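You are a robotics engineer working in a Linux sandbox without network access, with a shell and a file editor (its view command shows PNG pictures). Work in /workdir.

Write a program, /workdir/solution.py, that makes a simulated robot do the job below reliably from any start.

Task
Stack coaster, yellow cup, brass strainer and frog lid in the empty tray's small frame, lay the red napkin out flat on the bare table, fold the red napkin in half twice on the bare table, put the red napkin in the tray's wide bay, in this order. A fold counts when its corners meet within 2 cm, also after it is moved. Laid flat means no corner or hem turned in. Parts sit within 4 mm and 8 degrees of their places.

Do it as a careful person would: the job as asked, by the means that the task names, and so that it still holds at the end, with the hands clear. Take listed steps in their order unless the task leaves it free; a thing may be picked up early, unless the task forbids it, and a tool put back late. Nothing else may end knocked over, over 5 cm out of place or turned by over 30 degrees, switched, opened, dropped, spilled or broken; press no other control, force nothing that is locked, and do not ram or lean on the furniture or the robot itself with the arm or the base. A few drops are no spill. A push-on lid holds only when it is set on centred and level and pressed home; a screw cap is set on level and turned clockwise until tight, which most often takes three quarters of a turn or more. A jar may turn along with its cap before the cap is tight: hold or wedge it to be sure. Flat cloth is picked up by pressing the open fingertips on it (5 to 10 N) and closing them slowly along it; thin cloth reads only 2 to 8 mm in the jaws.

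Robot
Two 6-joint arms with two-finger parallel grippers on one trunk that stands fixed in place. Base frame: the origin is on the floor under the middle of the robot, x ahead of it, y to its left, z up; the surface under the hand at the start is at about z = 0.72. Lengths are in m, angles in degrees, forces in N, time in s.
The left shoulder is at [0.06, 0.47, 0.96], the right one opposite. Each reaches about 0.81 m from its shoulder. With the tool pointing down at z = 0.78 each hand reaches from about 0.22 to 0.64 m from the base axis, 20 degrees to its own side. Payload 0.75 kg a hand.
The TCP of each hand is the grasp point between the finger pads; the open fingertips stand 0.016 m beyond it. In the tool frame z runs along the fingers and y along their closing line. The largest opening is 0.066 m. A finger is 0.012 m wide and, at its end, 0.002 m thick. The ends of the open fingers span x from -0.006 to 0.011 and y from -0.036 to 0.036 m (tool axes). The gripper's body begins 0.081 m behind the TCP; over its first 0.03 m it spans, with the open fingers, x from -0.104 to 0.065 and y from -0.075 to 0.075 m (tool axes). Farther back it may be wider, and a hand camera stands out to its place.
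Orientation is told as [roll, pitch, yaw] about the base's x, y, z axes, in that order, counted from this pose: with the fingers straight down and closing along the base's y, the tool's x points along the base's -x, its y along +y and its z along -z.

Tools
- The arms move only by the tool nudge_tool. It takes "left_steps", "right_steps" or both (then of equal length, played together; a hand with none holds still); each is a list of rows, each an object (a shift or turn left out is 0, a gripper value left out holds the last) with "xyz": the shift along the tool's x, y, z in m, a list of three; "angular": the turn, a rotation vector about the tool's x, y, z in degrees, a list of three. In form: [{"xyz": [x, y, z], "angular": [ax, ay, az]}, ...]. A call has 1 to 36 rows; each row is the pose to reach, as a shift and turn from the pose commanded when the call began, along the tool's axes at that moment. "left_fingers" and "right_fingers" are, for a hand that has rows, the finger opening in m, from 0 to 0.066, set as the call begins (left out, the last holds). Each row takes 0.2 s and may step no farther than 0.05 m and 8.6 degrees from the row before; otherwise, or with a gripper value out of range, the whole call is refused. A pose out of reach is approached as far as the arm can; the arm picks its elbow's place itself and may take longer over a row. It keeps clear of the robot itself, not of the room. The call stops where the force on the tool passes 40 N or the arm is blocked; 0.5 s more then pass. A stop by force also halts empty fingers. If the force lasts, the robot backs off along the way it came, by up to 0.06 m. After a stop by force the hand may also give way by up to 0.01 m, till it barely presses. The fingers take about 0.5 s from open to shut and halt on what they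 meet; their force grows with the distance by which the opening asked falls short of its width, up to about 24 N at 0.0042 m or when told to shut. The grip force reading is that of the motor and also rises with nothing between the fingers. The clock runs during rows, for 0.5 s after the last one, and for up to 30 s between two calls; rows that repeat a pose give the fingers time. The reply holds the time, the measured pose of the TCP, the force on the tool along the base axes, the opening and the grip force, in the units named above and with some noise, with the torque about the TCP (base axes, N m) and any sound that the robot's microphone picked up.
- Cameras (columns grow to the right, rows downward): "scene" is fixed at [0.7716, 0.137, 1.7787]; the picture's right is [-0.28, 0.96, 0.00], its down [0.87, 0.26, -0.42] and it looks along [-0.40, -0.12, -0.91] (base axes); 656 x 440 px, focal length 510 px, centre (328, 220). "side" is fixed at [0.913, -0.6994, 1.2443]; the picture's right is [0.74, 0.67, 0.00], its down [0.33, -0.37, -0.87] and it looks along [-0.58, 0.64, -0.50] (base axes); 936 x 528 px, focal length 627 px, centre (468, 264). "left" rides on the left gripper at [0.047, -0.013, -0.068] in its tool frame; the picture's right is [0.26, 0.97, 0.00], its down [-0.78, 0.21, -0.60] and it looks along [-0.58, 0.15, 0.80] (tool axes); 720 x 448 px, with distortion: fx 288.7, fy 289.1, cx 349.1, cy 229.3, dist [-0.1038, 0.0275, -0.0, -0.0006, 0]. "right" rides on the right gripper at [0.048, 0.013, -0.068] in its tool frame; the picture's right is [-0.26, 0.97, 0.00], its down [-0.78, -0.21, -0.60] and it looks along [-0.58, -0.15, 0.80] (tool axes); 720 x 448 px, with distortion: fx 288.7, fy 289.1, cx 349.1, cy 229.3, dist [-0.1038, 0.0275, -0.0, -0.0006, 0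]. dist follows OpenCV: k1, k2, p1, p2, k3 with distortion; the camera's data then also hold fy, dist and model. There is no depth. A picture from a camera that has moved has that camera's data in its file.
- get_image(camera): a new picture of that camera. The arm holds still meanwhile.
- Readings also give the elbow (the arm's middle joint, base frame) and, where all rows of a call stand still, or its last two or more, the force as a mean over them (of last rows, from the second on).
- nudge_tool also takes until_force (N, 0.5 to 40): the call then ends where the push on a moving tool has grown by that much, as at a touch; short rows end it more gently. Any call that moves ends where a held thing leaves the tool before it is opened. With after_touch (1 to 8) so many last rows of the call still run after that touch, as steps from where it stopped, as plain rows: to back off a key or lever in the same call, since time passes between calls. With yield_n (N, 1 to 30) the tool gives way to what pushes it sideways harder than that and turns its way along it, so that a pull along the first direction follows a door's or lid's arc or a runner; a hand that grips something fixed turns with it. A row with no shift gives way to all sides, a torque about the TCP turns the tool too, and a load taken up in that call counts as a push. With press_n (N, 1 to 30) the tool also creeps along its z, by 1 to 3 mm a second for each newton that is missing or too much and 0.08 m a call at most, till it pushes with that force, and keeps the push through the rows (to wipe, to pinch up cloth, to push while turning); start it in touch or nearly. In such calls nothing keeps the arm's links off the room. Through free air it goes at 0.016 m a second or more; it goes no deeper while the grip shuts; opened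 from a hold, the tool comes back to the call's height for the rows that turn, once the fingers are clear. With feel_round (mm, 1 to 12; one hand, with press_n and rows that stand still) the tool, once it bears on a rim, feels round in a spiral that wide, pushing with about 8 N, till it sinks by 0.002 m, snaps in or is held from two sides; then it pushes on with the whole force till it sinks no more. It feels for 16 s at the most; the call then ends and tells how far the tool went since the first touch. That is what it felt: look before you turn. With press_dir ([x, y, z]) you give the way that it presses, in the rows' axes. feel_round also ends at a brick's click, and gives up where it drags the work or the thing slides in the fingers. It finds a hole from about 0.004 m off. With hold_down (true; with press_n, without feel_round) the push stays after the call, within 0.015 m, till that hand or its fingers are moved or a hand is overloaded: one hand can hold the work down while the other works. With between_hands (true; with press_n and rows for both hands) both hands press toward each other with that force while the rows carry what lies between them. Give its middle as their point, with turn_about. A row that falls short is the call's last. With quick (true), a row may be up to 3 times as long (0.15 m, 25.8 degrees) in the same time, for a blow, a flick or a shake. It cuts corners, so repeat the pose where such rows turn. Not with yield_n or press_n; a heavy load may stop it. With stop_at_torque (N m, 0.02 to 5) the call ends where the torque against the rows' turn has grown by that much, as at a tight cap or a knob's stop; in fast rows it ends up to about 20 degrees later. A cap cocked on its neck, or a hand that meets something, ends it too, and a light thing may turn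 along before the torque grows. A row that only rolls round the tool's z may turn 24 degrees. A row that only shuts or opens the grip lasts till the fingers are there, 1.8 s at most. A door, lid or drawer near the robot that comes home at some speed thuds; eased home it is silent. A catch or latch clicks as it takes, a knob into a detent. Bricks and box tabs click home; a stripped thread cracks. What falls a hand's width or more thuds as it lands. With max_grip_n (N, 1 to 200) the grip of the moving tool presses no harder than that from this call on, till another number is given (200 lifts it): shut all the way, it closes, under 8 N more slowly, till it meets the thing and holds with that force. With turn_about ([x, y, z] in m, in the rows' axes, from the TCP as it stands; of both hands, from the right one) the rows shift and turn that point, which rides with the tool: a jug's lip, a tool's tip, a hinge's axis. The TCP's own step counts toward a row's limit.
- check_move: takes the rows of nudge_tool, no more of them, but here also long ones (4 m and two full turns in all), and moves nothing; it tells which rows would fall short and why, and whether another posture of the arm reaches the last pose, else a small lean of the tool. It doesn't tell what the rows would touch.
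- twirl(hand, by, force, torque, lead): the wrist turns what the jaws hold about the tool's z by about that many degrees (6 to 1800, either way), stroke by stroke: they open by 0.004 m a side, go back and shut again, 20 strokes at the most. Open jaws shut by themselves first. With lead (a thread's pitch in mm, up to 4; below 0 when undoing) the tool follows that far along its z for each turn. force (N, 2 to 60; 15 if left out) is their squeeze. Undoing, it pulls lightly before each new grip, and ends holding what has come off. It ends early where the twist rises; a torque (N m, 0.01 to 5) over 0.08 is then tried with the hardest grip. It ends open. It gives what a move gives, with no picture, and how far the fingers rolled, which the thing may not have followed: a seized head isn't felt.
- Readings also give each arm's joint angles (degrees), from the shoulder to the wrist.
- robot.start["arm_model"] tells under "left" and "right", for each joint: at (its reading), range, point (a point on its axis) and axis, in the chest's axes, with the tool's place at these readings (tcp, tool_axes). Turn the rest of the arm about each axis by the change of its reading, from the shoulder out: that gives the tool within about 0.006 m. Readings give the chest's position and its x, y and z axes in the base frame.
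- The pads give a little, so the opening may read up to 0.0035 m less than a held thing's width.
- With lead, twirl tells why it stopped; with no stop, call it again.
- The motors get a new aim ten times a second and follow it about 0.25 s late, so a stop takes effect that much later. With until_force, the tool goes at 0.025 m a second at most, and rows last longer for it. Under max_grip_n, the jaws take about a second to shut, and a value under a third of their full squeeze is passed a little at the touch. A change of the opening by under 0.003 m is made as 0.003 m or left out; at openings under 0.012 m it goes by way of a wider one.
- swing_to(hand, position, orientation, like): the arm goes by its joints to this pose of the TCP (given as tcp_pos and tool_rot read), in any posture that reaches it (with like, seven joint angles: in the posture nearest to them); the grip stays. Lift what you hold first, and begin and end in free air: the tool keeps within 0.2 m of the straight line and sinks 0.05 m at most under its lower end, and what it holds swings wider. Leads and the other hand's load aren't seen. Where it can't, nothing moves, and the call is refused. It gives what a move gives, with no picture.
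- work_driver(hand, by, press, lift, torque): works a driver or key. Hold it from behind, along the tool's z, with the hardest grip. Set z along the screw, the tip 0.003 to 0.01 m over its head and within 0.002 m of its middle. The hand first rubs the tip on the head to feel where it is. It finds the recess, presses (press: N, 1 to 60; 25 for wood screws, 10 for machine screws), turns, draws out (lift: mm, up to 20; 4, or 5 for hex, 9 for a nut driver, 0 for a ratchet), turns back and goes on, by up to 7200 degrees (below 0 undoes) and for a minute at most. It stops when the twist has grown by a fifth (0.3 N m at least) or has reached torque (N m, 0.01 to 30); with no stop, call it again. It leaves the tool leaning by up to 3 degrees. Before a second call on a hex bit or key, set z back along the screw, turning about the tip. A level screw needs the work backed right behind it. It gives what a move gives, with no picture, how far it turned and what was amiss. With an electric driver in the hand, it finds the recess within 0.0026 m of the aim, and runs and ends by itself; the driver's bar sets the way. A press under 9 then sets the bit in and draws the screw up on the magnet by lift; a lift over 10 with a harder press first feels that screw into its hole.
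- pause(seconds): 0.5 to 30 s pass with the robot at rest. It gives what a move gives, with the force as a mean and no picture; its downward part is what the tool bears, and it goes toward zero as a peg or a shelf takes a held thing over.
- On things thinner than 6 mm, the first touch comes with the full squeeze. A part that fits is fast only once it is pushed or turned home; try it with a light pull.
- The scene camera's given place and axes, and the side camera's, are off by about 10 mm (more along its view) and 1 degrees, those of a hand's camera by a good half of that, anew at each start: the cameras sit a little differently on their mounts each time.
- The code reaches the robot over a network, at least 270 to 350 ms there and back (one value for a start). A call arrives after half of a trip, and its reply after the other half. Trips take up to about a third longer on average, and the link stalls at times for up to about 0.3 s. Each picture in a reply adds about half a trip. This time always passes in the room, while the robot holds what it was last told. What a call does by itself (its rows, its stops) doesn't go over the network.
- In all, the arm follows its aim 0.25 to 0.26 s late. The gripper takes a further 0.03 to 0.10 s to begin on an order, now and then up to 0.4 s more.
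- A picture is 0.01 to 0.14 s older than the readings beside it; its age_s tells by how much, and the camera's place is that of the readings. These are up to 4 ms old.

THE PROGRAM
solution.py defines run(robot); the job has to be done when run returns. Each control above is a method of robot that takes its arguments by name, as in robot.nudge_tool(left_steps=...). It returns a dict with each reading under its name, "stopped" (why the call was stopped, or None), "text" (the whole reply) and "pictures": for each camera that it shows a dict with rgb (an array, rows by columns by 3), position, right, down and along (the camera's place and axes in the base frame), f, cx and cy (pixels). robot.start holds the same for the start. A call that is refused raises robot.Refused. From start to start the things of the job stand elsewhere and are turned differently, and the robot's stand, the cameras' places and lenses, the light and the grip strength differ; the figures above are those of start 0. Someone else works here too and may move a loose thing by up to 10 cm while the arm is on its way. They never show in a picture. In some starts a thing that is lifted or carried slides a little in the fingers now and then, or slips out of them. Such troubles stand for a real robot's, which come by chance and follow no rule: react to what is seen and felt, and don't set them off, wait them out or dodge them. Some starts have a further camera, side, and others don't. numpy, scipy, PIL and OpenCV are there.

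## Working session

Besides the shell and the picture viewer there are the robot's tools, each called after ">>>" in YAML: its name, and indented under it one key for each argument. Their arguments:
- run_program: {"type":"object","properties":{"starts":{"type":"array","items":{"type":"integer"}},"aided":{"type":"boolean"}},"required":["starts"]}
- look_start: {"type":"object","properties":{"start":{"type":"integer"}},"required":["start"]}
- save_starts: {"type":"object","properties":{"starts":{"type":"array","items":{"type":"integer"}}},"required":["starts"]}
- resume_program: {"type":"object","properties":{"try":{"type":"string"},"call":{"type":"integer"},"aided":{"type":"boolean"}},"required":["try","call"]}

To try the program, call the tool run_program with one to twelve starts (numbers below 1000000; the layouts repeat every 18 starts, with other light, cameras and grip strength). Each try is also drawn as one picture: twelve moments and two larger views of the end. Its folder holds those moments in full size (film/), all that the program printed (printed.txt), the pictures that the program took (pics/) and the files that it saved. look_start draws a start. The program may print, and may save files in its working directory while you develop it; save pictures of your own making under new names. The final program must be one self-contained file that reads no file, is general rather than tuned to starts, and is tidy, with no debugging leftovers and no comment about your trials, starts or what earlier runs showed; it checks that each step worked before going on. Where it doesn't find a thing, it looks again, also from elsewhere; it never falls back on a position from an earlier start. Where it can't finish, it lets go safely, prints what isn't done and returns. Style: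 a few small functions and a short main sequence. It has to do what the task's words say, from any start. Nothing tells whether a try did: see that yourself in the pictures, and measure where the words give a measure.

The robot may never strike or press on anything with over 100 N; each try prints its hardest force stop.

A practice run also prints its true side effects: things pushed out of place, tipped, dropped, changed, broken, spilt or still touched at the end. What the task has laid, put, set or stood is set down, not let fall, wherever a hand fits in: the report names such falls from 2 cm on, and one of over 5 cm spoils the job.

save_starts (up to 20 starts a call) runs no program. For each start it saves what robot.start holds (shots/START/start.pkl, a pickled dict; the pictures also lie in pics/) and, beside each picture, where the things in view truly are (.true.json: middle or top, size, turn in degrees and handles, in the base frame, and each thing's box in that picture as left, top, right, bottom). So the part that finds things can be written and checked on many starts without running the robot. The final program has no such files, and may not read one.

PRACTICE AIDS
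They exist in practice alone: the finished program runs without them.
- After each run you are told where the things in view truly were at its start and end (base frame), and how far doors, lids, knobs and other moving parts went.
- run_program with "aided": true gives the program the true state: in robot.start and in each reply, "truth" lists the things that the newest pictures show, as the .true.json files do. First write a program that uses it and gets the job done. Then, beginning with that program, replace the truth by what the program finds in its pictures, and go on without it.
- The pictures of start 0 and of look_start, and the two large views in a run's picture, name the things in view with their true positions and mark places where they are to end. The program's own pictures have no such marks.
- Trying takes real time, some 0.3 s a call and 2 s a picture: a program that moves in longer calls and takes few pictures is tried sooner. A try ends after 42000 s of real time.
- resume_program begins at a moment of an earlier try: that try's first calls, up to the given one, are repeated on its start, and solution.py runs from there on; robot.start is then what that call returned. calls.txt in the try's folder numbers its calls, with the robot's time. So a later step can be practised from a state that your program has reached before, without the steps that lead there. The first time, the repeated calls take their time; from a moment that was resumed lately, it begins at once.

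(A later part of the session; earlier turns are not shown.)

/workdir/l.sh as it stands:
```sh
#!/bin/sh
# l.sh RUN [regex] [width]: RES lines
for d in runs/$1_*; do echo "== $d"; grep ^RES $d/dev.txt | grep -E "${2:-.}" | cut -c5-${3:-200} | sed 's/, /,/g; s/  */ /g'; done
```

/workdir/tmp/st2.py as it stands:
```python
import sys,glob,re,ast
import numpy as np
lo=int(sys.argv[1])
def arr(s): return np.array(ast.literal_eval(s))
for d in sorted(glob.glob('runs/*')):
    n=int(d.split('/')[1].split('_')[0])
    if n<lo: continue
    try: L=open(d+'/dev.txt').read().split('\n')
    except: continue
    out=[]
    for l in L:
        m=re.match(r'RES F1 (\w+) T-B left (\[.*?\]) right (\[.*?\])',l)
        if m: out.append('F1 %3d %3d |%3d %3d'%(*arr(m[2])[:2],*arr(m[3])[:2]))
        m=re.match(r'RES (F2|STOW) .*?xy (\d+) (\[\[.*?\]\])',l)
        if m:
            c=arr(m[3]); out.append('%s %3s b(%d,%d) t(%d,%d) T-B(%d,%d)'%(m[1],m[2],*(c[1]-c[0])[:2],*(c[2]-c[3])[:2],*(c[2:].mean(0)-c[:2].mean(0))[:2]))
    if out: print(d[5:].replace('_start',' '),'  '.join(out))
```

```bash
cd /workdir; cat src/a_base.py src/b1_room.py src/b2_robot.py
```

```text
"""Stacks a guest tea set in its tray, then lays out, folds and stows the napkin.

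The scene camera finds things and checks each step; the hand cameras calibrate the arms
and measure close up. A hand's pose is that of the point between its fingertips.
Lengths are in metres and angles in degrees unless a comment says otherwise.
"""
import copy
from collections import namedtuple
from contextlib import suppress
from functools import partial
from itertools import count, permutations, product, takewhile

import cv2
import numpy as np
from scipy import ndimage
from scipy.optimize import least_squares
from scipy.spatial.transform import Rotation

TABLE = 0.72                 # height of the table top
TIP = 0.016                  # fingertips beyond the TCP
OPEN = 0.066                 # largest finger opening
UP = np.array([0.0, 0.0, 1.0])


class Trouble(Exception):
    """A step that could not be done."""


# ---------------------------------------------------------------- geometry

def turn(vector):
    """Rotation matrix of a rotation vector in radians."""
    return cv2.Rodrigues(np.asarray(vector, float))[0]


def frame(rotation=np.eye(3), position=(0, 0, 0)):
    pose = np.eye(4)
    pose[:3, :3], pose[:3, 3] = rotation, position
    return pose


def level(position, yaw=0.0):
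    return frame(turn(UP * np.radians(yaw)), position)


def hand_pose(tip, yaw=0.0, lean=0.0):
    """Fingers down, closing across the heading yaw and leaning toward it."""
    return level(tip, yaw) @ frame(turn([0, -np.radians(lean), 0]) @ np.diag([-1.0, 1, -1]))


def aimed(target, yaw, lean, away):
    """A hand pose at a distance from the target, which then shows clear of the fingers in its camera."""
    return hand_pose(target, yaw, lean) @ frame(position=[0.3 * away - 0.014, 0, -away])


def shifted(pose, by):
    return frame(position=by) @ pose


def nudged(pose, change):
    """The pose after a shift and a turn (radians) about its own origin."""
    return frame(turn(change[3:]) @ pose[:3, :3], pose[:3, 3] + change[:3])


def tilted(pose, yaw, tilt):
    """The hand with its fingers swung toward a heading."""
    return nudged(pose, np.r_[0, 0, 0, -toward(yaw + 90) * np.radians(tilt)])


def apply(pose, points):
    return np.asarray(points) @ pose[:3, :3].T + pose[:3, 3]


def gap(a, b):
    """Shift and rotation vector (radians) from pose a to pose b, in base axes."""
    return b[:3, 3] - a[:3, 3], Rotation.from_matrix(b[:3, :3] @ a[:3, :3].T).as_rotvec()


def between(a, b, share):
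    shift, spin = gap(a, b)
    return frame(turn(spin * share) @ a[:3, :3], a[:3, 3] + shift * share)


def norm(v):
    return np.linalg.norm(v, axis=-1)


def dot(a, b):
    return np.sum(a * b, axis=-1)


def unit(v):
    return v / (norm(v)[..., None] + 1e-12)


def heading(v):
    return np.degrees(np.arctan2(v[1], v[0]))


def toward(yaw):
    return np.array([np.cos(np.radians(yaw)), np.sin(np.radians(yaw)), 0.0])


def wrap(angle, period=360):
    return (angle + period / 2) % period - period / 2


def at_height(point, height):
    return np.array([point[0], point[1], TABLE + height])


# ---------------------------------------------------------------- keeping clear

def hand_balls():
    """Balls that enclose a hand, fingers first: x, y, z and radius in its frame, and the side it opens to."""
    fingers = [(0, side * r / 2, -back, r, side) for back, r in ((.03, .009), (.055, .015), (.08, .021))
               for side in (-1, 1)]
    rail = [(x, y, -.11, .017, 0) for x in (-.015, .015) for y in (-.06, -.03, 0, .03, .06)]
    camera = [(x, y, -.093, .016, 0) for x in (.04, .053) for y in (-.012, .012)]
    rest = [(-.05, 0, -.125, .025, 0), (-.085, 0, -.125, .028, 0), (-.085, 0, -.15, .025, 0),
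            (0, 0, -.15, .04, 0), (0, 0, -.19, .04, 0)]
    return np.array(fingers + rail + camera + rest)


class Room:
    """What the arms must keep clear of, and how far poses fail to."""

    BALLS = hand_balls()
    RADII = np.r_[BALLS[:, 3], [.04] * 5]
    MARGIN = 0.007

    def __init__(self):
        self.boxes, self.edge = {}, None
        self.put("platform", [-.04, 0, .805], [.218, .62, .046])

    def put(self, name, middle, half, yaw=0.0):
        self.boxes[name] = (level(middle, yaw), np.array(half))

    def top_near(self, point, radius):
        """The height of the tallest thing on the table within a radius of a point."""
        return max([TABLE] + [pose[2, 3] + half[2] for pose, half in self.boxes.values() if norm(
            np.maximum(np.abs((point - pose[:3, 3]) @ pose[:3, :2]) - half[:2], 0)) <= radius])

    def bare(self, points, margin):
        """Whether all points lie on the bare table, with a margin to its edge and to the things on it."""
        return all(point[0] > self.edge + margin and self.top_near(point, margin) == TABLE for point in points)

    def arm_strain(self, arm, poses, width, stretch=0):
        """For a stack of poses: the centres of the arm's balls, and by how much each limit is passed."""
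        elbow, wrist, angles = arm.posture(poses)
        local = self.BALLS[:, :3] + np.outer(self.BALLS[:, 4], [0, width / 2, 0])
        hand = np.einsum("nij,kj->nki", poses[:, :3, :3], local) + poses[:, None, :3, 3]
        balls = np.hstack([hand, wrist[:, None] + (elbow - wrist)[:, None] * np.linspace(0, 1, 5)[:, None]])
        out, rise = norm((wrist - arm.shoulder)[:, None, :2]), wrist[:, 2:] - arm.shoulder[2]
        span = np.hypot(out, rise)
        down, aside = angles[:, 1:2] * np.cos(np.radians(angles[:, :1])), angles[:, 1:2] * np.sin(np.radians(angles[:, :1]))
        over = [span - 0.57 - stretch, 0.2 - span, (np.abs(angles[:, 1:]) - [118, 162]) / 500, (29 - down - np.hypot(aside, 10)) / 500,
                np.hypot(out - 0.302, np.minimum(rise - 0.047, 0)) - 0.294, (TABLE + self.MARGIN + self.RADII - balls[..., 2])[:, 6:]]
        for pose, half in self.boxes.values():
            beyond = np.abs((balls - pose[:3, 3]) @ pose[:3, :3]) - half
            over.append(self.RADII + self.MARGIN - norm(np.maximum(beyond, 0)) - np.minimum(beyond.max(-1), 0))
        return balls, np.hstack(over)

    def strain(self, poses, widths, moving):
        """By how much the moving arms pass each limit, for stacks of poses of one or both arms."""
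        parts = [self.arm_strain(arm, poses[arm], widths[arm]) for arm in poses]
        over = [part[1] for arm, part in zip(poses, parts) if arm in moving]
        if len(parts) == 2:
            apart = norm(parts[0][0][:, :, None] - parts[1][0][:, None]) - self.RADII - self.RADII[:, None]
            over.append((3 * self.MARGIN - apart.min(-1)) / 2)
        return np.maximum(np.hstack(over), 0)

    def ease(self, goals, widths, give, change=None):
        """Poses near the goals that pass no limit, the change that leads to them and the strain left.

        give tells, for each arm that may yield, how readily it does: the shift, then the turns
        about its heading, its closing line and the vertical.
        """
        scale = np.concatenate([np.r_[[g[0]] * 3, np.radians(g[1:])] for g in give.values()])
        last = np.zeros(len(scale)) if change is None else change
        change, probes = last, np.vstack([np.zeros(len(scale)), np.eye(len(scale)) * 0.01])

        def varied(changes):
            poses = {arm: np.repeat(goal[None], len(changes), 0) for arm, goal in goals.items()}
            for arm, part in zip(give, np.split(changes * scale, len(give), 1)):
                axes = level([0, 0, 0], heading(goals[arm][:3, 1]) - 90)[:3, :3]
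                tilt, spin = (Rotation.from_rotvec(part[:, 3:] * share @ axes.T) for share in ([1, 1, 0], [0, 0, 1]))
                poses[arm][:, :3, :3] = (spin * tilt).as_matrix() @ goals[arm][:3, :3]
                poses[arm][:, :3, 3] += part[:, :3]
            return poses

        for round_ in range(50):
            over = self.strain(varied(change + probes), widths, give) / 0.001
            slope = (over[1:] - over[0]) / 0.01
            step = np.linalg.solve(slope @ slope.T + np.eye(len(scale)), -slope @ over[0] - change + 0.5 * last)
            if norm(step) < 0.01:
                break
            change = change + step / max(1, norm(step) / (0.7 * 0.9 ** round_))
        poses = varied(change[None])
        return {arm: poses[arm][0] for arm in give}, change, self.strain(poses, widths, give).max()


# ---------------------------------------------------------------- the robot

# How readily a hand yields, as Room.ease takes it.
FREE = (0.01, 15, 15, 15)    # empty, in the air
HELD = (0, 15, 20, 15)       # with cloth in its fingers
LEVEL = (0, 0, 15, 4)        # both fingertips at one height


class Arm:
    """Kinematics of one arm, with its lag and the errors that its readings do not show."""

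    JOINTS = [0, 1, 3, 4, 5, 6]
    # Spread of the errors: joint zeros (radians), base shift, camera shift and turn.
    SPREAD = np.array([.012, .008, .008, .04, .04, .05] + [.006] * 3 + [.004] * 3 + [.008] * 3)
    # How far friction lets each joint trail its command.
    PLAY = np.radians([.15, .65, .42, .1, .12, .1])

    def __init__(self, side, start):
        model, chest = start["arm_model"][side], np.array(start["chest position"])
        self.side = side
        self.zero = np.radians(model["at"])[self.JOINTS]
        self.limits = np.radians(model["range"])[self.JOINTS]
        self.points = np.array(model["point"])[self.JOINTS] + chest
        self.axes = unit(np.array(model["axis"])[self.JOINTS])
        tool = Rotation.from_matrix(np.array(model["tool_axes"]).T).as_matrix()
        self.tool = frame(tool, model["tcp"] + chest) @ frame(position=UP * TIP)
        self.shoulder = self.points[1]
        self.error, self.wood = np.zeros(len(self.SPREAD)), None
        self.floor = 0.0             # how high the fingertips seem to be when they touch the table
        self.note(start)
        self.play = np.zeros(6)
        self.take_stock()

    def note(self, reply):
        angles = Rotation.from_euler("xyz", reply[self.side + "_tool_rot"], degrees=True)
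        tcp = frame(angles.as_matrix() @ np.diag([-1.0, 1, -1]), reply[self.side + "_tcp_pos"])
        self.read = tcp @ frame(position=UP * TIP)
        self.joints = self.solve(self.read, np.radians(reply[self.side + "_joint angles"])[self.JOINTS])[0]
        self.width = reply[self.side + "_grip_width"]

    def take_stock(self):
        """Counts what the hand has missed so far as done, so that the next move makes up for it."""
        self.sent = self.chain(self.joints + self.play)[0]

    def chain(self, joints):
        """The hand's pose, and a point and the axis of each joint."""
        pose, points, axes = np.eye(4), [], []
        for point, axis, angle in zip(self.points, self.axes, joints - self.zero):
            points.append(apply(pose, point))
            axes.append(pose[:3, :3] @ axis)
            spin = turn(axis * angle)
            pose = pose @ frame(spin, point - spin @ point)
        return pose @ self.tool, np.array(points), np.array(axes)

    def solve(self, pose, joints):
        """Joint angles near the given ones for a pose, and how far they miss it."""
        for _ in range(25):
            now, points, axes = self.chain(joints)
            miss = np.concatenate(gap(now, pose))
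            if norm(miss) < 2e-5:
                break
            slope = np.hstack([np.cross(axes, now[:3, 3] - points), axes]).T
            step = slope.T @ np.linalg.solve(slope @ slope.T + 1e-4 * np.eye(6), miss)
            joints = np.clip(joints + step / max(1, 2 * norm(step)), *self.limits.T)
        return joints, norm(miss)

    def posture(self, poses):
        """For a stack of hand poses: elbows, wrists, and the wrist's swing, bend and roll in degrees."""
        fingers = poses[:, :3, 2]
        wrist = poses[:, :3, 3] - 0.216 * fingers
        span = norm(wrist - self.shoulder)[:, None]
        out = (wrist - self.shoulder) / span
        hinge = unit(np.cross(UP, out))
        along = (span ** 2 + 0.306 ** 2 - 0.3 ** 2) / (2 * span)
        elbow = self.shoulder + out * along + np.cross(out, hinge) * np.sqrt(np.maximum(0.306 ** 2 - along ** 2, 0))
        fore = unit(wrist - elbow)
        axis = unit(np.cross(fore, fingers))
        swing, roll, flat = (np.arctan2(dot(np.cross(a, b), about), dot(a, b)) for a, b, about in (
            (hinge, axis, fore), (axis, poses[:, :3, 1], fingers), (hinge, poses[:, :3, 1], fingers)))
        bend = np.arccos(np.clip(dot(fore, fingers), -1, 1))
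        return elbow, wrist, np.degrees([swing, bend, flat + wrap(roll - flat, 2 * np.pi)]).T

    def halfway(self, a, b):
        """A pose between two, on the way round that the wrist can roll."""
        outward = np.array([heading(pose[:3, 3] - self.shoulder) for pose in (a, b)])
        first, last = outward + wrap([heading(pose[:3, 1]) - 90 for pose in (a, b)] - outward)
        half = np.r_[0, 0, 0, UP * np.radians(last - first) / 2]
        return between(nudged(a, half), nudged(b, -half), 0.5)

    def true_pose(self, joints, error):
        return shifted(self.chain(joints + error[:6])[0], error[6:9])

    @property
    def pose(self):
        return self.true_pose(self.joints, self.error)

    @property
    def tip(self):
        return self.pose[:3, 3]

    def pressing(self, force):
        """The options that make a call press straight down."""
        return {"press_n": force, "press_dir": (-self.pose[2, :3]).tolist()}

    def outline(self):
        """Centres and radii of balls that cover the whole arm."""
        elbow, wrist, _ = self.posture(self.pose[None])
        links = np.vstack([np.linspace(wrist[0], elbow[0], 12), np.linspace(elbow[0], self.shoulder, 10)])
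        hand = Room.BALLS[:, :3] + np.outer(Room.BALLS[:, 4], [0, self.width / 2, 0])
        tips = [(0, side * self.width / 2, -back) for side in (-1, 1) for back in (.005, .017, .042)]
        return (np.vstack([apply(self.pose, np.vstack([hand, tips])), links]),
                np.r_[Room.BALLS[:, 3], [.005, .007, .012] * 2, [.03] * 12, [.045] * 10])

    def lead(self, poses):
        """Commands that take the hand truly through the poses, each with the joints' share of play."""
        joints, anchor, play, last, out = self.joints, self.joints, self.play, self.sent, []
        for pose in poses:
            joints = self.solve(shifted(pose, -self.error[6:9]), joints + self.error[:6])[0] - self.error[:6]
            moved = np.abs(joints - anchor) > 0.001
            play = np.where(moved, self.PLAY * np.sign(joints - anchor), play)
            anchor = np.where(moved, joints, anchor)
            command = self.chain(anchor + play)[0]
            shift, spin = gap(last, command)
            last = between(last, command, 1 / max(1, norm(shift) / 0.046, norm(spin) / 0.11))
            out.append((last, play))
        return out

    def row(self, command):
        """The step from the last command to this one, as nudge_tool takes it."""
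        step = frame(position=UP * TIP) @ np.linalg.inv(self.sent) @ command @ frame(position=-UP * TIP)
        return {"xyz": step[:3, 3].tolist(),
                "angular": Rotation.from_matrix(step[:3, :3]).as_rotvec(degrees=True).tolist()}


class Rig:
    """Both arms and the cameras."""

    def __init__(self, robot):
        self.robot = robot
        self.left, self.right = Arm("left", robot.start), Arm("right", robot.start)
        self.arms = (self.left, self.right)
        self.room, self.stand = Room(), Stand()
        self.slipped = False         # whether the last call ended with a part slipping out of the fingers

    def look(self, arm=None):
        """A new picture from a hand's camera, or else from the scene camera."""
        mount = arm or self.stand
        picture = self.robot.get_image(camera=mount.side)["pictures"][mount.side]
        return View(picture, mount, [other for other in self.arms if other is not arm])

    def strain(self, stations):
        """By how much both hands would pass their limits at these stations, all in all."""
        poses = {arm: np.array([station[arm] for station in stations]) for arm in self.arms}
        return norm(self.room.strain(poses, {arm: arm.width for arm in self.arms}, self.arms).max(0))

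    def ease(self, stations, give, grip=None):
        """The stations, changed so as to keep clear and in reach, and the worst strain that is left."""
        eased, change, worst = [], None, 0.0
        widths = {arm: arm.width if grip is None or arm not in stations[0] else grip for arm in self.arms}
        for goals in stations:
            poses, change, strain = self.room.ease(now(self.arms) | goals, widths, {arm: give for arm in goals}, change)
            eased.append(poses)
            worst = max(worst, strain)
        return eased, worst

    def steer(self, *stations, give=HELD, **options):
        """A move on which the hands turn aside as far as they must, and pass by a station that stops them."""
        way = fill([now(stations[0]), *stations], 0.04, 12)
        way, strain = self.ease(way, give, options.get("grip"))
        if strain > Room.MARGIN:
            raise Trouble("no clear way for the arms")
        for attempt in range(3):
            if (through := self.move(*way, **options)) or self.slipped:
                return through
            reached = np.argmin([sum(norm(arm.tip - goal[:3, 3]) for arm, goal in goals.items()) for goals in way])
            way = way[reached + 2:] or way[-1:]
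        return False

    def travel(self, goals, over=0.13, give=FREE, speed=0.17, **options):
        """Takes the hands up to a height over the table, across and down to their goals."""
        def raised(pose):
            return shifted(pose, UP * max(0, TABLE + over - pose[2, 3]))

        first, last = ({arm: raised(poses[arm]) for arm in goals} for poses in (now(goals), goals))
        halfway = {arm: arm.halfway(first[arm], last[arm]) for arm in goals}
        return self.steer(first, halfway, last, goals, give=give, speed=speed, **options)

    def move(self, *stations, speed=0.14, grip=None, free=True, **options):
        """Takes the hands through stations, each a pose for every moving arm. True unless stopped.

        What a free move misses, the next one makes up for; not so where a touch may hold it back.
        """
        arms = list(stations[0])
        dense = fill([now(arms), *stations], 0.2 * speed, 5.0)
        plans = {arm: arm.lead([station[arm] for station in dense]) for arm in arms}
        for first in range(0, len(dense), 27):
            part = {arm: plan[first:first + 27] for arm, plan in plans.items()}
            if not self.send({arm: [arm.row(pose) for pose, _ in plan] for arm, plan in part.items()}, grip, options):
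                return False
            for arm, plan in part.items():
                arm.sent, arm.play = plan[-1]
        for arm in arms:
            if free:
                arm.take_stock()
        return True

    def send(self, rows, grip, options):
        call = dict(options)
        for arm in rows:
            call[arm.side + "_steps"] = rows[arm]
            if grip is not None:
                call[arm.side + "_fingers"] = float(grip)
        try:
            reply = self.robot.nudge_tool(**call)
        except self.robot.Refused as refusal:
            raise Trouble(f"a move was refused ({refusal})")
        self.slipped = "left the tool" in (reply["stopped"] or "") and any(arm.width > .04 for arm in rows)
        short = bool(reply["stopped"]) or "out of reach" in reply["text"]
        for arm in self.arms:
            arm.note(reply)
            if reply["stopped"] or (arm in rows and (short or "press_n" in options)):
                arm.take_stock()
        return not short

    def lower(self, goals, hover=0.005, within=0.0012, point=(0, 0, 0)):
        """Stops over the goals to correct what a point of the hand misses, then goes down. False if held up."""
        def off(arm):
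            return norm(apply(arm.pose - goals[arm], point)[:2]) > within

        if not self.move(lifted(goals, hover), speed=0.045):
            return False
        for _ in range(4):
            if arms := list(filter(off, goals)):
                self.move({arm: shifted(goals[arm], UP * (arm.tip[2] - goals[arm][2, 3] - .0005)) for arm in arms})
        return self.move(goals, speed=0.02, free=False) and all(arm.tip[2] < goals[arm][2, 3] + .004 for arm in goals)

    def stay(self, arms, rows=1, grip=None, **options):
        self.send({arm: [{"xyz": [0, 0, 0]}] * rows for arm in arms}, grip, options)
        for arm in arms:
            arm.take_stock()

    def press(self, arm, force, rows, grip=None, **options):
        self.stay([arm], rows, grip, **arm.pressing(force), **options)


def now(arms):
    return {arm: arm.pose for arm in arms}


def lifted(poses, height):
    return {arm: shifted(pose, UP * height) for arm, pose in poses.items()}


def fill(stations, shift, spin):
    """The stations after the first, with more between them so that no step exceeds shift or spin."""
    dense = []
    for last, goals in zip(stations, stations[1:]):
        gaps = [gap(last[arm], goals[arm]) for arm in goals]
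        steps = max(1, int(np.ceil(max(max(norm(s) / shift, np.degrees(norm(r)) / spin) for s, r in gaps))))
        dense += [{arm: between(last[arm], goals[arm], (k + 1) / steps) for arm in goals} for k in range(steps)]
    return dense
```

```bash
cd /workdir; cat src/d_survey.py; ./l.sh 226 'Trouble|Error' 200; ls runs | tail -14; cat dev/var.py; cat dev/x44*; df -h /workdir | tail -1
```

```text
# ---------------------------------------------------------------- the survey

def park(rig, arms=None):
    """Takes the hands up and out of the scene camera's way."""
    goals = {arm: hand_pose([.16, .22 * side, .97], -70 * side) for arm, side in zip(rig.arms, (1, -1))
             if arm in (arms or rig.arms) and norm(arm.tip - [.16, .22 * side, .97]) > 0.03}
    if goals:
        rig.travel(goals, grip=OPEN)


def find_crate(view):
    """The corner of the tall yellow crate that is nearest to the work, or None."""
    red, yellow, light = np.moveaxis(view.tints - view.mount.wood, -1, 0)
    labels, _ = ndimage.label(ndimage.binary_opening((yellow - 1.5 * red + light.clip(0) / 2 > .4) & (view.clear > 0)))
    sizes = np.bincount(labels[labels > 0], minlength=1)
    if sizes.max() < 1200:
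        return None
    pixels = np.argwhere(labels == sizes.argmax())[:, ::-1]
    rim, foot = (np.percentile(view.ground(pixels, height), 0.2, axis=0) for height in (0.31, 0))
    return np.maximum(rim, foot - 0.012)


def find_edge(view):
    """How far ahead the table begins."""
    points = grid([TRAY.place[0] - .17, DISH.place[1] + .13], TRAY.place - [.085, .15, 0], .003)
    tints = np.median(view.from_above(points)[0], 1) * [3, 3, 1]
    return points[1 + norm(tints[2:] - tints[:-2]).argmax(), 0, 0] + .005


def mark(room, *things):
    """Tells the room where these things stand."""
    for thing in things:
        top = thing.hull[:, 2].max() + {LID: 0.025, DISH: 0.005}.get(thing, 0.002)
        room.put(thing.name, thing.place + UP * top / 2, [*thing.half, top / 2], thing.yaw)


def furnish(room, scene, over_tray, margin):
    """Tells the room where the table's edge, the tray, the dish and the crate are."""
    room.edge = find_edge(scene)
    mark(room, TRAY, DISH)
    corner = find_crate(over_tray)
    if corner is not None:
        room.put("crate", at_height(corner + 0.2, 0.155), np.array([.2, .2, .155]) + margin)


def find_parts(view, parts, low, high):
    """The poses of those parts that show in a picture, each where it matches best and no other has been found."""
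    view, found = view.without(), {}
    for part in parts:
        pose, score = part.spot(view, low, high)
        if score > 0.52:
            found[part] = pose
            cv2.fillConvexPoly(view.clear, cv2.convexHull(view.project(apply(pose, part.hull)).astype(np.int32)), 0)
    return found


def lookouts(rig, scene):
    """Yields the scene picture, and then as long as it takes pictures of the table from the hands."""
    yield scene
    for aside, arm in product((.2, .35), rig.arms):
        target = at_height(TRAY.place + [.12, -aside, 0], 0)
        rig.travel({arm: aimed(target, heading(target - arm.shoulder), 20, .25)})
        yield rig.look(arm)
        park(rig)


def first_look(rig):
    """Finds the tray and the dish roughly in the scene picture."""
    for attempt in range(3):
        view, missing = rig.look(), []
        for thing, low, high in ((TRAY, [.2, 0], [.65, .6]), (DISH, [.2, -.6], [.75, 0])):
            pose, score = thing.spot(view, low, high, cell=0.004)
            thing.put(pose)
            missing += [thing.name] * bool(score < 0.45)
        if not missing:
            return view
    raise Trouble("cannot find the " + ", ".join(missing))


def locate_parts(rig, scene):
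    """Finds the parts roughly."""
    found = {}
    for view in lookouts(rig, scene):
        found = find_parts(view, PARTS, [TRAY.place[0] - .14, DISH.place[1] + .13], TRAY.place + [.35, .02, 0]) | found
        if len(found) == len(PARTS):
            for part, pose in found.items():
                part.put(pose)
            return
    raise Trouble("cannot find the " + ", ".join(part.name for part in PARTS if part not in found))


def tour(rig):
    """Pictures of the things from both hands, in many postures."""
    near = sorted((part.place for part in PARTS), key=lambda place: norm(place - rig.right.shoulder))
    tray, dish, middle = TRAY.place, DISH.place, (near[0] + near[1]) / 2
    stops = [((tray, 0, 0, .24), (near[0], 30, 35, .2)),
             ((tray, 35, 0, .15), (middle, 70, 40, .14)),
             ((tray - [0, .06, 0], -20, 15, .1), (near[0], 120, 20, .12)),
             ((tray, -70, -10, .17), (dish, 90, 15, .15)),
             ((near[2], -30, 35, .16), (dish, 0, 0, .2)),
             ((middle, -100, 30, .13), (dish, -45, 15, .11)),
             ((near[0], -30, 15, .11), (dish, 20, -20, .13))]
    views = []
    for stop in stops:
        rig.travel({arm: aimed(*aim) for arm, aim in zip(rig.arms, stop)}, over=0.09)
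        views += [rig.look(arm) for arm in rig.arms]
    return views


def fingertips(arm, views):
    """A term that ties a hand's camera to its open fingertips, which are dark in all its pictures."""
    view = views[0]
    light = np.sort([view.rgb.max(2) for view in views], 0)[-2]
    dark = np.argwhere(ndimage.binary_opening(light < 0.6 * np.exp(arm.wood[2]), np.ones((2, 2))))[:, ::-1]
    tips = np.array([[.006, side * (view.width / 2 + .0005), 0] for side in (-1, 1)])

    def pixels(points):
        return view.project(apply(view.hand, points))

    near = [dark[norm(dark - pixel) < 60] for pixel in pixels(tips)]
    if not all(map(len, near)):
        raise Trouble(f"cannot see the {arm.side} fingertips")
    found = [part[np.argmax(part @ way)] for part, way in zip(near, pixels(tips * [1, .97, 1] + UP * .002) - pixels(tips))]
    return lambda: np.repeat(pixels(tips) - found, 25), arm


def sighting(thing, view):
    """A term that ties a thing to where its colour shows in a picture, or None."""
    if not view.shows(thing.place, 0.55):
        return None
    pose, score = thing.spot(view, thing.place - .06, thing.place + .06, cell=0.004, yaw=thing.yaw)
    pixel = view.project(pose[:3, 3] + UP * thing.height)
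    return (lambda: view.project(thing.place + UP * thing.height) - pixel, view.mount, thing) if score > 0.6 else None


def calibrate(rig, views):
    """Finds the errors of the arms and the cameras, together with the places of the things."""
    unknowns = [*rig.arms, rig.stand, *THINGS]
    tips = [fingertips(arm, [view for view in views if view.mount is arm]) for arm in rig.arms]
    adjust(tips, unknowns, 5)
    sightings = [term for view in views for thing in THINGS if (term := sighting(thing, view))]
    for scale in (12, 5, 2, 2):
        adjust(tips + sightings, unknowns, scale)
    for reach in (16, 16, 12, 12, 10, 8, 8, 6, 6, 5, 4, 4, 3, 3):
        edges = [thing.edges(view, reach) for view in views for thing in THINGS if view.shows(thing.place, 0.55)]
        adjust(tips + [term for term, _ in edges], unknowns, max(reach / 4, 0.6), rounds=2)
    return np.mean([share for _, share in edges])


def survey(rig):
    """Finds all things and calibrates the arms and the cameras on them."""
    for attempt in range(2):
        park(rig)
        views = [first_look(rig)]
        rig.travel({rig.left: aimed(TRAY.place, 0, 0, .24)})
        views.append(rig.look(rig.left))
        furnish(rig.room, *views, 0.03)
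        locate_parts(rig, views[0])
        if calibrate(rig, views[:1] + tour(rig)) > 0.45:
            return furnish(rig.room, *views, 0.003)
    raise Trouble("the cameras do not agree on where the things are")


def look_over(rig):
    """A scene picture with the hands out of the way. Finds the tray and the dish again if they have moved."""
    park(rig)
    view = rig.look()
    for thing in (TRAY, DISH):
        pose, score = thing.spot(view, thing.place - .12, thing.place + .12, cell=0.004)
        if score > 0.45 and norm(pose[:3, 3] - thing.place) > .015:
            thing.put(pose)
            thing.fit([view])
            mark(rig.room, thing)
    return view
== runs/226_start289
== runs/226_start290
== runs/226_start292
== runs/226_start296
== runs/226_start297
Trouble cannot find the cup
== runs/226_start299
== runs/226_start300
lay_out Trouble the napkin does not lie flat
Trouble the napkin does not lie flat
== runs/226_start301
lay_out Trouble the napkin does not lie flat
Trouble the napkin does not lie flat
== runs/226_start302
== runs/226_start303
Trouble the napkin has come unfolded
== runs/226_start304
== runs/226_start306
225_start294
225_start296
226_start289
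226_start290
226_start292
226_start296
226_start297
226_start299
226_start300
226_start301
226_start302
226_start303
226_start304
226_start306
VAR=[dict(bias=.6,tilt3=9),dict(bias=1.2,tilt3=11,tilt2=7.5),dict(bias=.6,tilt3=8,slit3=.04)]
def variant(robot):
    for k in range(999):
        try: os.mkdir(f'/workdir/tmp/lock/{k}'); break
        except FileExistsError: pass
    return dict(lay=6,pics=0)|VAR[k%len(VAR)]
def run(robot):
    P.update(popq() if robot.start['t']>1 else variant(robot)); log('RES P',P)
    R,rig,tag,X=begin(robot,P.get('force')); HAS.update(rig=rig,o1=X.get('o1'))
    try:
        if tag is None:
            survey(rig)
            for p in PARTS: stack(rig,p)
            park(rig); rig.look(); log('RES final',[trel(p)[:2] for p in PARTS]); sv('stacked'); tag='stacked'
        if tag in('stacked','laid'): lay_out(rig); fold_once(rig); tag='t1'
        if tag=='t1':
            if not overview(rig).fills(.283,.143,.035): raise Trouble('F1')
            fold_again(rig)
            if not overview(rig).fills(.145,.14,.04): raise Trouble('F2')
        try: stow(rig)
        finally: look_over(rig); h_stow(0,rig)
    except Trouble as e: log('RES Trouble',e); tc()
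    except Exception: log('RES Error',traceback.format_exc()[-600:])
    dump(R)
/dev/vda        252G   15G   67G  19% /
```

```bash
cd /workdir; python3 tmp/st2.py 224 | cut -c1-210
```

```text
224 276 F1   5  11 |  9  17  F2  72 b(4,9) t(-6,6) T-B(6,-64)  STOW  82 b(1,5) t(-2,8) T-B(-18,-73)
224 278 F1   9   6 |  8  15  F2  19 b(10,4) t(-8,3) T-B(-6,12)  STOW  19 b(10,-8) t(-1,4) T-B(-10,5)
224 279 F1   7  12 |  6  11  F2 287 b(7,12) t(6,11) T-B(-17,-274)
224 280 F1   5   8 | 10  10  F2 286 b(5,9) t(9,10) T-B(-11,-277)
224 281 F1   3   9 |  9   8  F2  14 b(5,8) t(-4,8) T-B(-1,6)  STOW  13 b(0,10) t(5,8) T-B(-3,-3)
224 282 F1   5   5 |  5   8  F2  15 b(5,3) t(-8,4) T-B(-8,-3)  STOW  23 b(6,2) t(-14,9) T-B(-13,-2)
224 283 F1   7  11 |  4  11  F2  13 b(7,8) t(-9,7) T-B(5,1)  STOW  14 b(0,12) t(1,6) T-B(-5,-4)
224 284 F1  13  14 | -5  14  F2  38 b(13,8) t(-25,0) T-B(5,-32)  STOW  34 b(-8,10) t(-21,3) T-B(3,-22)
224 285 F1   2   9 |  9  12  F2  11 b(3,6) t(-8,8) T-B(-2,2)  STOW 236 b(14,-10) t(4,2) T-B(16,230)
224 286 F1   4  14 |  8  16  F2  15 b(3,15) t(4,2) T-B(-3,2)  STOW  18 b(-4,16) t(5,5) T-B(-5,-7)
224 287 F1   6  13 | -6  24  F2  17 b(5,10) t(-7,10) T-B(11,-3)  STOW  36 b(0,11) t(1,12) T-B(8,-24)
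224 288 F1  10   9 |  6  12  F2  15 b(10,8) t(-4,1) T-B(-6,10)  STOW  12 b(2,10) t(4,8) T-B(-8,4)
225 248 F1   8   8 |  7  13  F2  15 b(9,7) t(-8,8) T-B(3,-7)  STOW  18 b(14,-8) t(0,4) T-B(-2,-12)
225 261 F1  11  35 | 13  14  F2  81 b(0,32) t(1,-22) T-B(4,-54)  STOW  61 b(-38,47) t(9,2) T-B(14,9)
225 279 F1  10   6 | 10  10  F2  23 b(8,8) t(-6,-4) T-B(16,-12)  STOW  41 b(-2,12) t(8,-26) T-B(8,-20)
225 280 F1 -12  -7 |-21   8  F2  53 b(-8,-7) t(-46,5) T-B(-26,-1)  STOW 236 b(7,-156) t(-82,-69) T-B(55,104)
225 287 F1   7  12 |  3   7  F2  16 b(6,11) t(-12,11) T-B(-2,-1)  STOW  20 b(1,8) t(1,9) T-B(-5,-11)
225 289 F1   4  20 |  2  20  F2  17 b(8,13) t(-7,-1) T-B(8,-9)  STOW  16 b(14,-10) t(0,-8) T-B(-4,-2)
225 290 F1 107  -7 |  1 -21  F2 107 b(94,3) t(-20,36) T-B(46,-14)  STOW 131 b(100,86) t(-51,48) T-B(39,2)
225 291 F1   7  12 |  7  13  F2  25 b(9,1) t(-22,2) T-B(9,-4)  STOW  30 b(2,0) t(18,25) T-B(3,-17)
225 292 F1   2  44 | 12  25  F2  53 b(2,53) t(-7,2) T-B(-3,5)  STOW  74 b(-1,74) t(0,-1) T-B(11,4)
225 293 F1   3   2 |-14  20  F2  14 b(1,0) t(-14,-1) T-B(0,-11)  STOW  92 b(-44,34) t(7,-10) T-B(1,66)
225 294 F1  15   7 | -1  22  F2  25 b(18,7) t(2,-16) T-B(10,6)  STOW 129 b(-29,8) t(29,-26) T-B(79,89)
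225 296 F1   8   7 |  6  11  F2  19 b(6,7) t(-4,6) T-B(10,9)  STOW 194 b(10,10) t(5,14) T-B(25,180)
226 289 F1   7   8 |  6  11  F2  13 b(8,6) t(-8,10) T-B(2,5)  STOW   9 b(-1,9) t(4,7) T-B(-4,1)
226 290 F1  14  14 | 13  12  F2  16 b(15,7) t(-4,0) T-B(4,4)  STOW  15 b(15,5) t(-2,6) T-B(0,-3)
226 292 F1   9   6 |  7  15  F2  10 b(8,5) t(-10,4) T-B(2,3)  STOW  17 b(-2,9) t(2,6) T-B(0,-9)
226 296 F1  13  34 |  8  12  F2  72 b(11,34) t(-8,72) T-B(-1,-10)  STOW 135 b(-2,29) t(75,90) T-B(-32,-57)
226 299 F1   5  13 |  6  16  F2  35 b(-3,15) t(5,-2) T-B(7,26)  STOW  97 b(22,64) t(8,-16) T-B(2,57)
226 302 F1   4  14 |  7  11  F2  21 b(7,10) t(-7,8) T-B(-5,12)  STOW  25 b(-17,19) t(-2,10) T-B(4,-3)
226 303 F1  -5  36 | 23  34  F2  33 b(-6,31) t(25,-16) T-B(-8,0)  STOW 172 b(-7,40) t(42,-15) T-B(41,144)
226 304 F1 -14  20 |  4  21  F2  33 b(-13,20) t(-5,-11) T-B(-13,13)  STOW 149 b(7,44) t(4,0) T-B(-5,128)
226 306 F1   8   9 |  5   9  F2  23 b(6,10) t(1,-2) T-B(-2,18)  STOW  23 b(-1,14) t(8,-1) T-B(-8,12)
```

```bash
cd /workdir; grep -v '^$' runs/226_start297/dev.txt | cut -c1-220 | tail -30; tail -12 runs/226_start297/calls.txt | cut -c1-200; ls runs/226_start297/pics | tail; cat src/e_stack.py
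```

```text
   ease 0.0 ['hd-45 t20>-45']
#125 t=257.1 rt=267 18 {} l:[0.4068, 0.1256, 0.9413][-0.9, -15.8, -44.3] F[-6.5, 5.9, -0.6] w0.0661  
   miss l [-2.2  0.7 -6.2]
#126 pic {'camera': 'left'}
   ease 0.0 ['hd-70 t0>0']
#127 t=262.2 rt=271 18 {'left_fingers': 0.066} l:[0.1639, 0.2257, 0.988][0.1, 2.0, -69.2] F[3.8, -6.1, 0.5] w0.0661  
   miss l [ 0.4 -0.1 -0.2]
   ease 0.0 ['hd47 t20>47']
#128 t=266.7 rt=274 18 {} r:[0.4023, -0.085, 0.9473][-1.1, -21.6, 49.7] F[-5.9, -6.2, 0.0] w0.0661  
   miss r [-0.1  1.2 -6.8]
#129 pic {'camera': 'right'}
   ease 0.0 ['hd70 t0>0']
#130 t=271.7 rt=278 18 {'right_fingers': 0.066} r:[0.1544, -0.2113, 0.9891][-1.1, -3.4, 72.0] F[2.4, 7.1, 0.9] w0.0661  
   miss r [1.7 1.  1.9]
   ease 0.0 ['hd-53 t20>-53']
#131 t=277.0 rt=282 22 {} l:[0.4262, -0.0107, 0.9406][-0.8, -16.0, -52.6] F[-8.5, 11.6, -2.1] w0.0661  
   miss l [-0.9  0.1 -6.2]
#132 pic {'camera': 'left'}
   ease 0.0 ['hd-70 t0>0']
#133 t=282.8 rt=286 22 {'left_fingers': 0.066} l:[0.1651, 0.2252, 0.9893][-0.3, 1.9, -69.0] F[3.0, -6.7, 0.5] w0.0661  
   miss l [ 1.6 -0.6  1.1]
   ease 0.0 ['hd37 t20>37']
#134 t=286.5 rt=289 14 {} r:[0.3846, -0.2164, 0.9492][-1.0, -21.8, 39.0] F[-5.0, -4.5, -0.9] w0.0661  
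   miss r [-1.6  0.8 -4.3]
#135 pic {'camera': 'right'}
   ease 0.0 ['hd70 t0>0']
#136 t=290.7 rt=292 14 {'right_fingers': 0.066} r:[0.1537, -0.2125, 0.9899][-1.4, -3.1, 72.4] F[1.2, 1.0, -4.9] w0.0661  
   miss r [ 1.1 -0.4  2.8]
RES Trouble cannot find the cup
#137 pic {'camera': 'side'}
126 257.5 s get_image
127 262.2 s nudge_tool
128 266.7 s nudge_tool
129 267.0 s get_image
130 271.7 s nudge_tool
131 277.0 s nudge_tool
132 277.3 s get_image
133 282.8 s nudge_tool
134 286.5 s nudge_tool
135 286.8 s get_image
136 290.7 s nudge_tool
137 291.0 s get_image
153_left.json
153_left.png
157_right.json
157_right.png
160_left.json
160_left.png
164_right.json
164_right.png
166_side.json
166_side.png


# ---------------------------------------------------------------- the stack

# Height of the fingertips over a part's foot when it is held, and of its foot over the table in the stack.
GRIP = {COASTER: .0038, CUP: .031, STRAINER: .0235, LID: .0035}
SEAT = {COASTER: .006, CUP: .020, STRAINER: .048, LID: .0735}
# How much of a part's outline shows clearly when it sits in its place.
CLEARLY = {COASTER: .62, CUP: .6, STRAINER: .55, LID: .5}
NO_WAY = 1e4


def seat(part):
    """The part's pose in the stack."""
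    return TRAY.pose @ frame(position=[0, -.094, SEAT[part]])


def grip_pose(part, place, yaw, lean):
    sine = np.sin(np.radians(lean))
    return hand_pose(place + UP * (GRIP[part] + .007 * abs(sine)) + toward(yaw) * .006 * sine, yaw, lean)


def easiest(rig, arm, part, pose, lean, slack=0, stretch=0):
    """The heading at which the arm grips a part in this pose most easily, and what that costs."""
    outward = heading(pose[:3, 3] - arm.shoulder)
    turns = np.arange(-90, 91, 10) if part.round else np.add.outer([0, 180], [-slack, 0, slack]).ravel()
    yaws = outward + wrap(turns + (0 if part.round else heading(pose[:3, 0]) - outward))
    poses = [shifted(grip_pose(part, pose[:3, 3], yaw, lean), UP * rise) for yaw in yaws for rise in (0, .05)]
    over = rig.room.arm_strain(arm, np.array(poses), OPEN, stretch)[1].reshape(len(yaws), -1).max(1)
    costs = 3000 * np.maximum(over + .012, 0) + np.abs(yaws - outward) / 10 + NO_WAY * (over > .003)
    costs += 0 if part.round else 2 * np.abs(wrap(turns, 180))
    return costs.min(), yaws[costs.argmin()]


def plan_grip(rig, part, start, goal, stretch=0):
    """The cost, arm, lean and headings of the best grip to take a part up and set it down at the goal."""
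    plans = []
    for arm in rig.arms:
        for lean in range(-40, 56 if part is CUP else 46, 5):
            cost, taken = easiest(rig, arm, part, start, lean, 9, stretch)
            more, put = easiest(rig, arm, part, goal, lean)
            plans.append((cost + more + abs(lean - 5) + 20 * (arm is rig.right), arm, lean, taken, put))
    return min(plans, key=lambda plan: plan[0])


def find_again(rig, part):
    """Looks for a part that is not where it was, first with the scene camera, then with the hands'."""
    for view in lookouts(rig, look_over(rig)):
        for pose in find_parts(view, [part], DISH.place - [.25, .1, 0], TRAY.place + [.38, .2, 0]).values():
            stacked = norm((pose - seat(part))[:2, 3]) < .03
            rise = (SEAT[part] if stacked else .007) * (rig.room.top_near(pose[:3, 3], 0) > TABLE)
            if part.seek([view], shifted(pose, UP * rise), part.LYING / 6) > 0.3:
                return
    raise Trouble(f"cannot find the {part.name}")


def still_there(part, view):
    """Refines a part's place in a picture. False if it is not to be seen near where it was."""
    before = part.pose
    return part.seek([view], before, part.LYING / 6) > 0.25 + 12 * norm(part.place - before[:3, 3])


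def holds(arm):
    return 0.046 < arm.width < 0.059


def take(rig, arm, part, yaw, lean):
    """Looks at a part on the way down to it, grips and lifts it. False if it had moved or is not held."""
    for rise in (.1, .02 + part.height):
        pose = shifted(grip_pose(part, part.place, yaw, lean), UP * rise)
        rig.travel({arm: pose if rise < .1 else aimed(pose[:3, 3] - UP * rise, yaw, lean, rise)},
                   over=.13 * (rise == .1), grip=OPEN)
        if part.place[2] < TABLE + .04 and not still_there(part, rig.look(arm)):
            return False
    goal = {arm: grip_pose(part, part.place, yaw, lean)}
    if rig.move(lifted(goal, .025), speed=0.07) and rig.lower(goal, within=.002):
        rig.stay([arm], grip=0, max_grip_n=22)
    across = level([0, 0, 0], heading(arm.pose[:3, 1]) - 90)
    centred = part.place + across[:3, 1] * ((arm.tip - part.place) @ across[:3, 1])
    part.in_hand = np.linalg.inv(arm.pose) @ shifted(across, centred)
    rig.move(lifted(now([arm]), .025), speed=0.06, grip=None if holds(arm) else OPEN)
    return holds(arm)


def in_hand(rig, arm, part):
    """Measures how the part sits in the fingers."""
    part.put(arm.pose @ part.in_hand, part.LOOSE * (1 if part.round else np.array([1, .3, 1, .2, 1, .3])))
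    if part.fit([rig.look(arm)], (24, 16, 10, 6, 4, 3)) > 0.25:
        part.in_hand = np.linalg.inv(arm.pose) @ part.pose


def carry(rig, arm, part, end):
    """Takes the held part to just above the hand's end pose, on the lowest way round or over the other things."""
    def route(aside):
        bend = {arm: shifted(arm.halfway(arm.pose, end), np.cross(unit(end[:3, 3] - arm.tip), UP) * aside)}
        way = [now([arm]), *fill([now([arm]), bend, {arm: end}], 0.02, 12)]
        feet = np.array([(station[arm] @ part.in_hand)[:3, 3] for station in way])
        rises = np.array([min(rig.room.top_near(foot, part.half.max() + .03) - TABLE, .085) for foot in feet]) + .018
        way, strain = rig.ease([lifted(*pair) for pair in zip(way, TABLE + rises - feet[:, 2])], give)
        return rises.sum() + 100 * max(strain, .002) + (feet[1:, 0].min() < rig.room.edge + .05), way

    give = (0.003, 10, 10, 5)
    rig.steer(*min(map(route, (0, .05, -.05, .1, -.1)), key=lambda option: option[0])[1], give=give, speed=0.12)


def set_down(rig, arm, part, goal, yaw):
    """Carries the held part to its goal and sets it down there. False if it is lost on the way."""
    def hand(rise):
        spin = yaw + 90 - heading((goal @ np.linalg.inv(part.in_hand))[:3, 1])
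        spin = spin if part.round else 180 * round(spin / 180)
        return {arm: shifted(goal @ level([0, 0, 0], spin) @ np.linalg.inv(part.in_hand), UP * rise)}

    carry(rig, arm, part, hand(0)[arm])
    clear = rig.room.top_near(goal[:3, 3], 0) - goal[2, 3]
    for rise in (.024, .012):
        if not holds(arm):
            rig.stay([arm], grip=OPEN)
            return False
        rig.move(hand(clear + rise), speed=0.06)
        in_hand(rig, arm, part)
    for attempt in range(3):
        rig.lower(end := hand(.002 * (part is LID)), min(clear, .003) + .005, .0008, part.in_hand[:3, 3])
        if norm((arm.pose @ part.in_hand - goal)[:2, 3]) < .0014:
            break
    part.put(arm.pose @ part.in_hand)
    if arm.tip[2] > end[arm][2, 3] + .0025:
        rig.move(now([arm]))
    rig.stay([arm], grip=arm.width + .008)
    rig.move(lifted(now([arm]), .02), speed=0.04)
    rig.move(lifted(now([arm]), .03), grip=OPEN)
    return True


def drag(rig, part, goal):
    """Draws a flat part over the table with shut fingertips."""
    arm = rig.left
    touch = unit(at_height(arm.shoulder - part.place, -TABLE)) * .01 + UP * part.hull[:, 2].max()
    outward, places = heading(part.place - arm.shoulder), np.linspace(part.place, goal[:3, 3], 5)
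    way, strain = min((rig.ease([{arm: hand_pose(place + touch, outward + side, 30)} for place in places], HELD, 0)
                       for side in (0, 45, 90)), key=lambda way: max(way[1], .002))
    if strain > Room.MARGIN:
        raise Trouble(f"cannot reach the {part.name}")
    rig.travel({arm: way[0][arm] @ frame(position=[.01, 0, -.07])}, grip=OPEN)
    if still_there(part, rig.look(arm)):
        rig.move(lifted(way[0], .02), lifted(way[0], .003), grip=0, speed=0.04)
        rig.press(arm, 4, 4)
        rig.move(*[lifted(station, arm.tip[2] - way[0][arm][2, 3]) for station in way[1:]], speed=0.04, **arm.pressing(4))
        rig.steer(lifted(now([arm]), .04), speed=0.08)


def bring_nearer(rig, part):
    """Moves a part that no hand can take to the stack to a free spot from which one can."""
    options = []
    for way in range(90, 300, 30):
        for distance in np.arange(.025, .23, .025):
            goal = shifted(part.pose, toward(way) * distance)
            if max(rig.room.top_near(point, .012) for point in apply(goal, part.hull[4::9])) == TABLE:
                cost, *plan = plan_grip(rig, part, part.pose, goal, .018) if part.round else [0]
                options.append((cost + plan_grip(rig, part, goal, seat(part))[0] + 200 * distance, goal, plan))
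            elif not part.round:
                break
    cost, goal, plan = min(options, key=lambda option: option[0], default=(NO_WAY, None, None))
    if cost >= NO_WAY:
        raise Trouble(f"cannot reach the {part.name}")
    if part.round:
        shift(rig, part, goal, *plan)
    else:
        drag(rig, part, goal)


def shift(rig, part, goal, arm, lean, taken, put):
    park(rig, [other for other in rig.arms if other is not arm])
    return take(rig, arm, part, taken, lean) and set_down(rig, arm, part, goal, put)


def seated(rig, arm, part, attempt):
    """Measures a part on the stack from two sides, and tells whether it sits in its place."""
    goal, views = seat(part), []
    outward = heading(goal[:3, 3] - arm.shoulder)
    for side in (-45, 35):
        rig.travel({arm: aimed(goal[:3, 3] + UP * part.height, outward + side, 0, .085)}, over=0)
        views.append(rig.look(arm))
    TRAY.put(TRAY.pose, TRAY.LYING / 4)
    TRAY.fit([view.without(part) for view in views])
    shape, sway = BORE if part is STRAINER else part, .12 if part is CUP else .005
    shape.put(seat(part), np.array([.003, .003, .001, sway, sway, .03]))
    clear = shape.fit(views, (8, 5, 4, 3)) > CLEARLY[part] - .05 * min(attempt, 3)
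    centred = norm(shape.error[:2]) < .0028 + .0002 * attempt
    good = clear and centred and norm(shape.error[3:5]) < .056 and abs(shape.error[5]) < .02
    if not good:
        shape.seek(views, seat(part), part.LOOSE * [1, 1, .3, 1, 1, 2])
    part.put(shape.pose)
    return good


def stack(rig, part):
    """Puts one part on the stack."""
    mark(rig.room, *PARTS)
    del rig.room.boxes[part.name]
    put_down = count()
    for attempt in range(10):
        cost, *plan = plan_grip(rig, part, part.pose, seat(part))
        if cost >= NO_WAY:
            bring_nearer(rig, part)
        if cost >= NO_WAY or not shift(rig, part, seat(part), *plan):
            find_again(rig, part)
        elif seated(rig, plan[0], part, next(put_down)):
            return mark(rig.room, part)
    raise Trouble(f"the {part.name} does not sit in its place")
```

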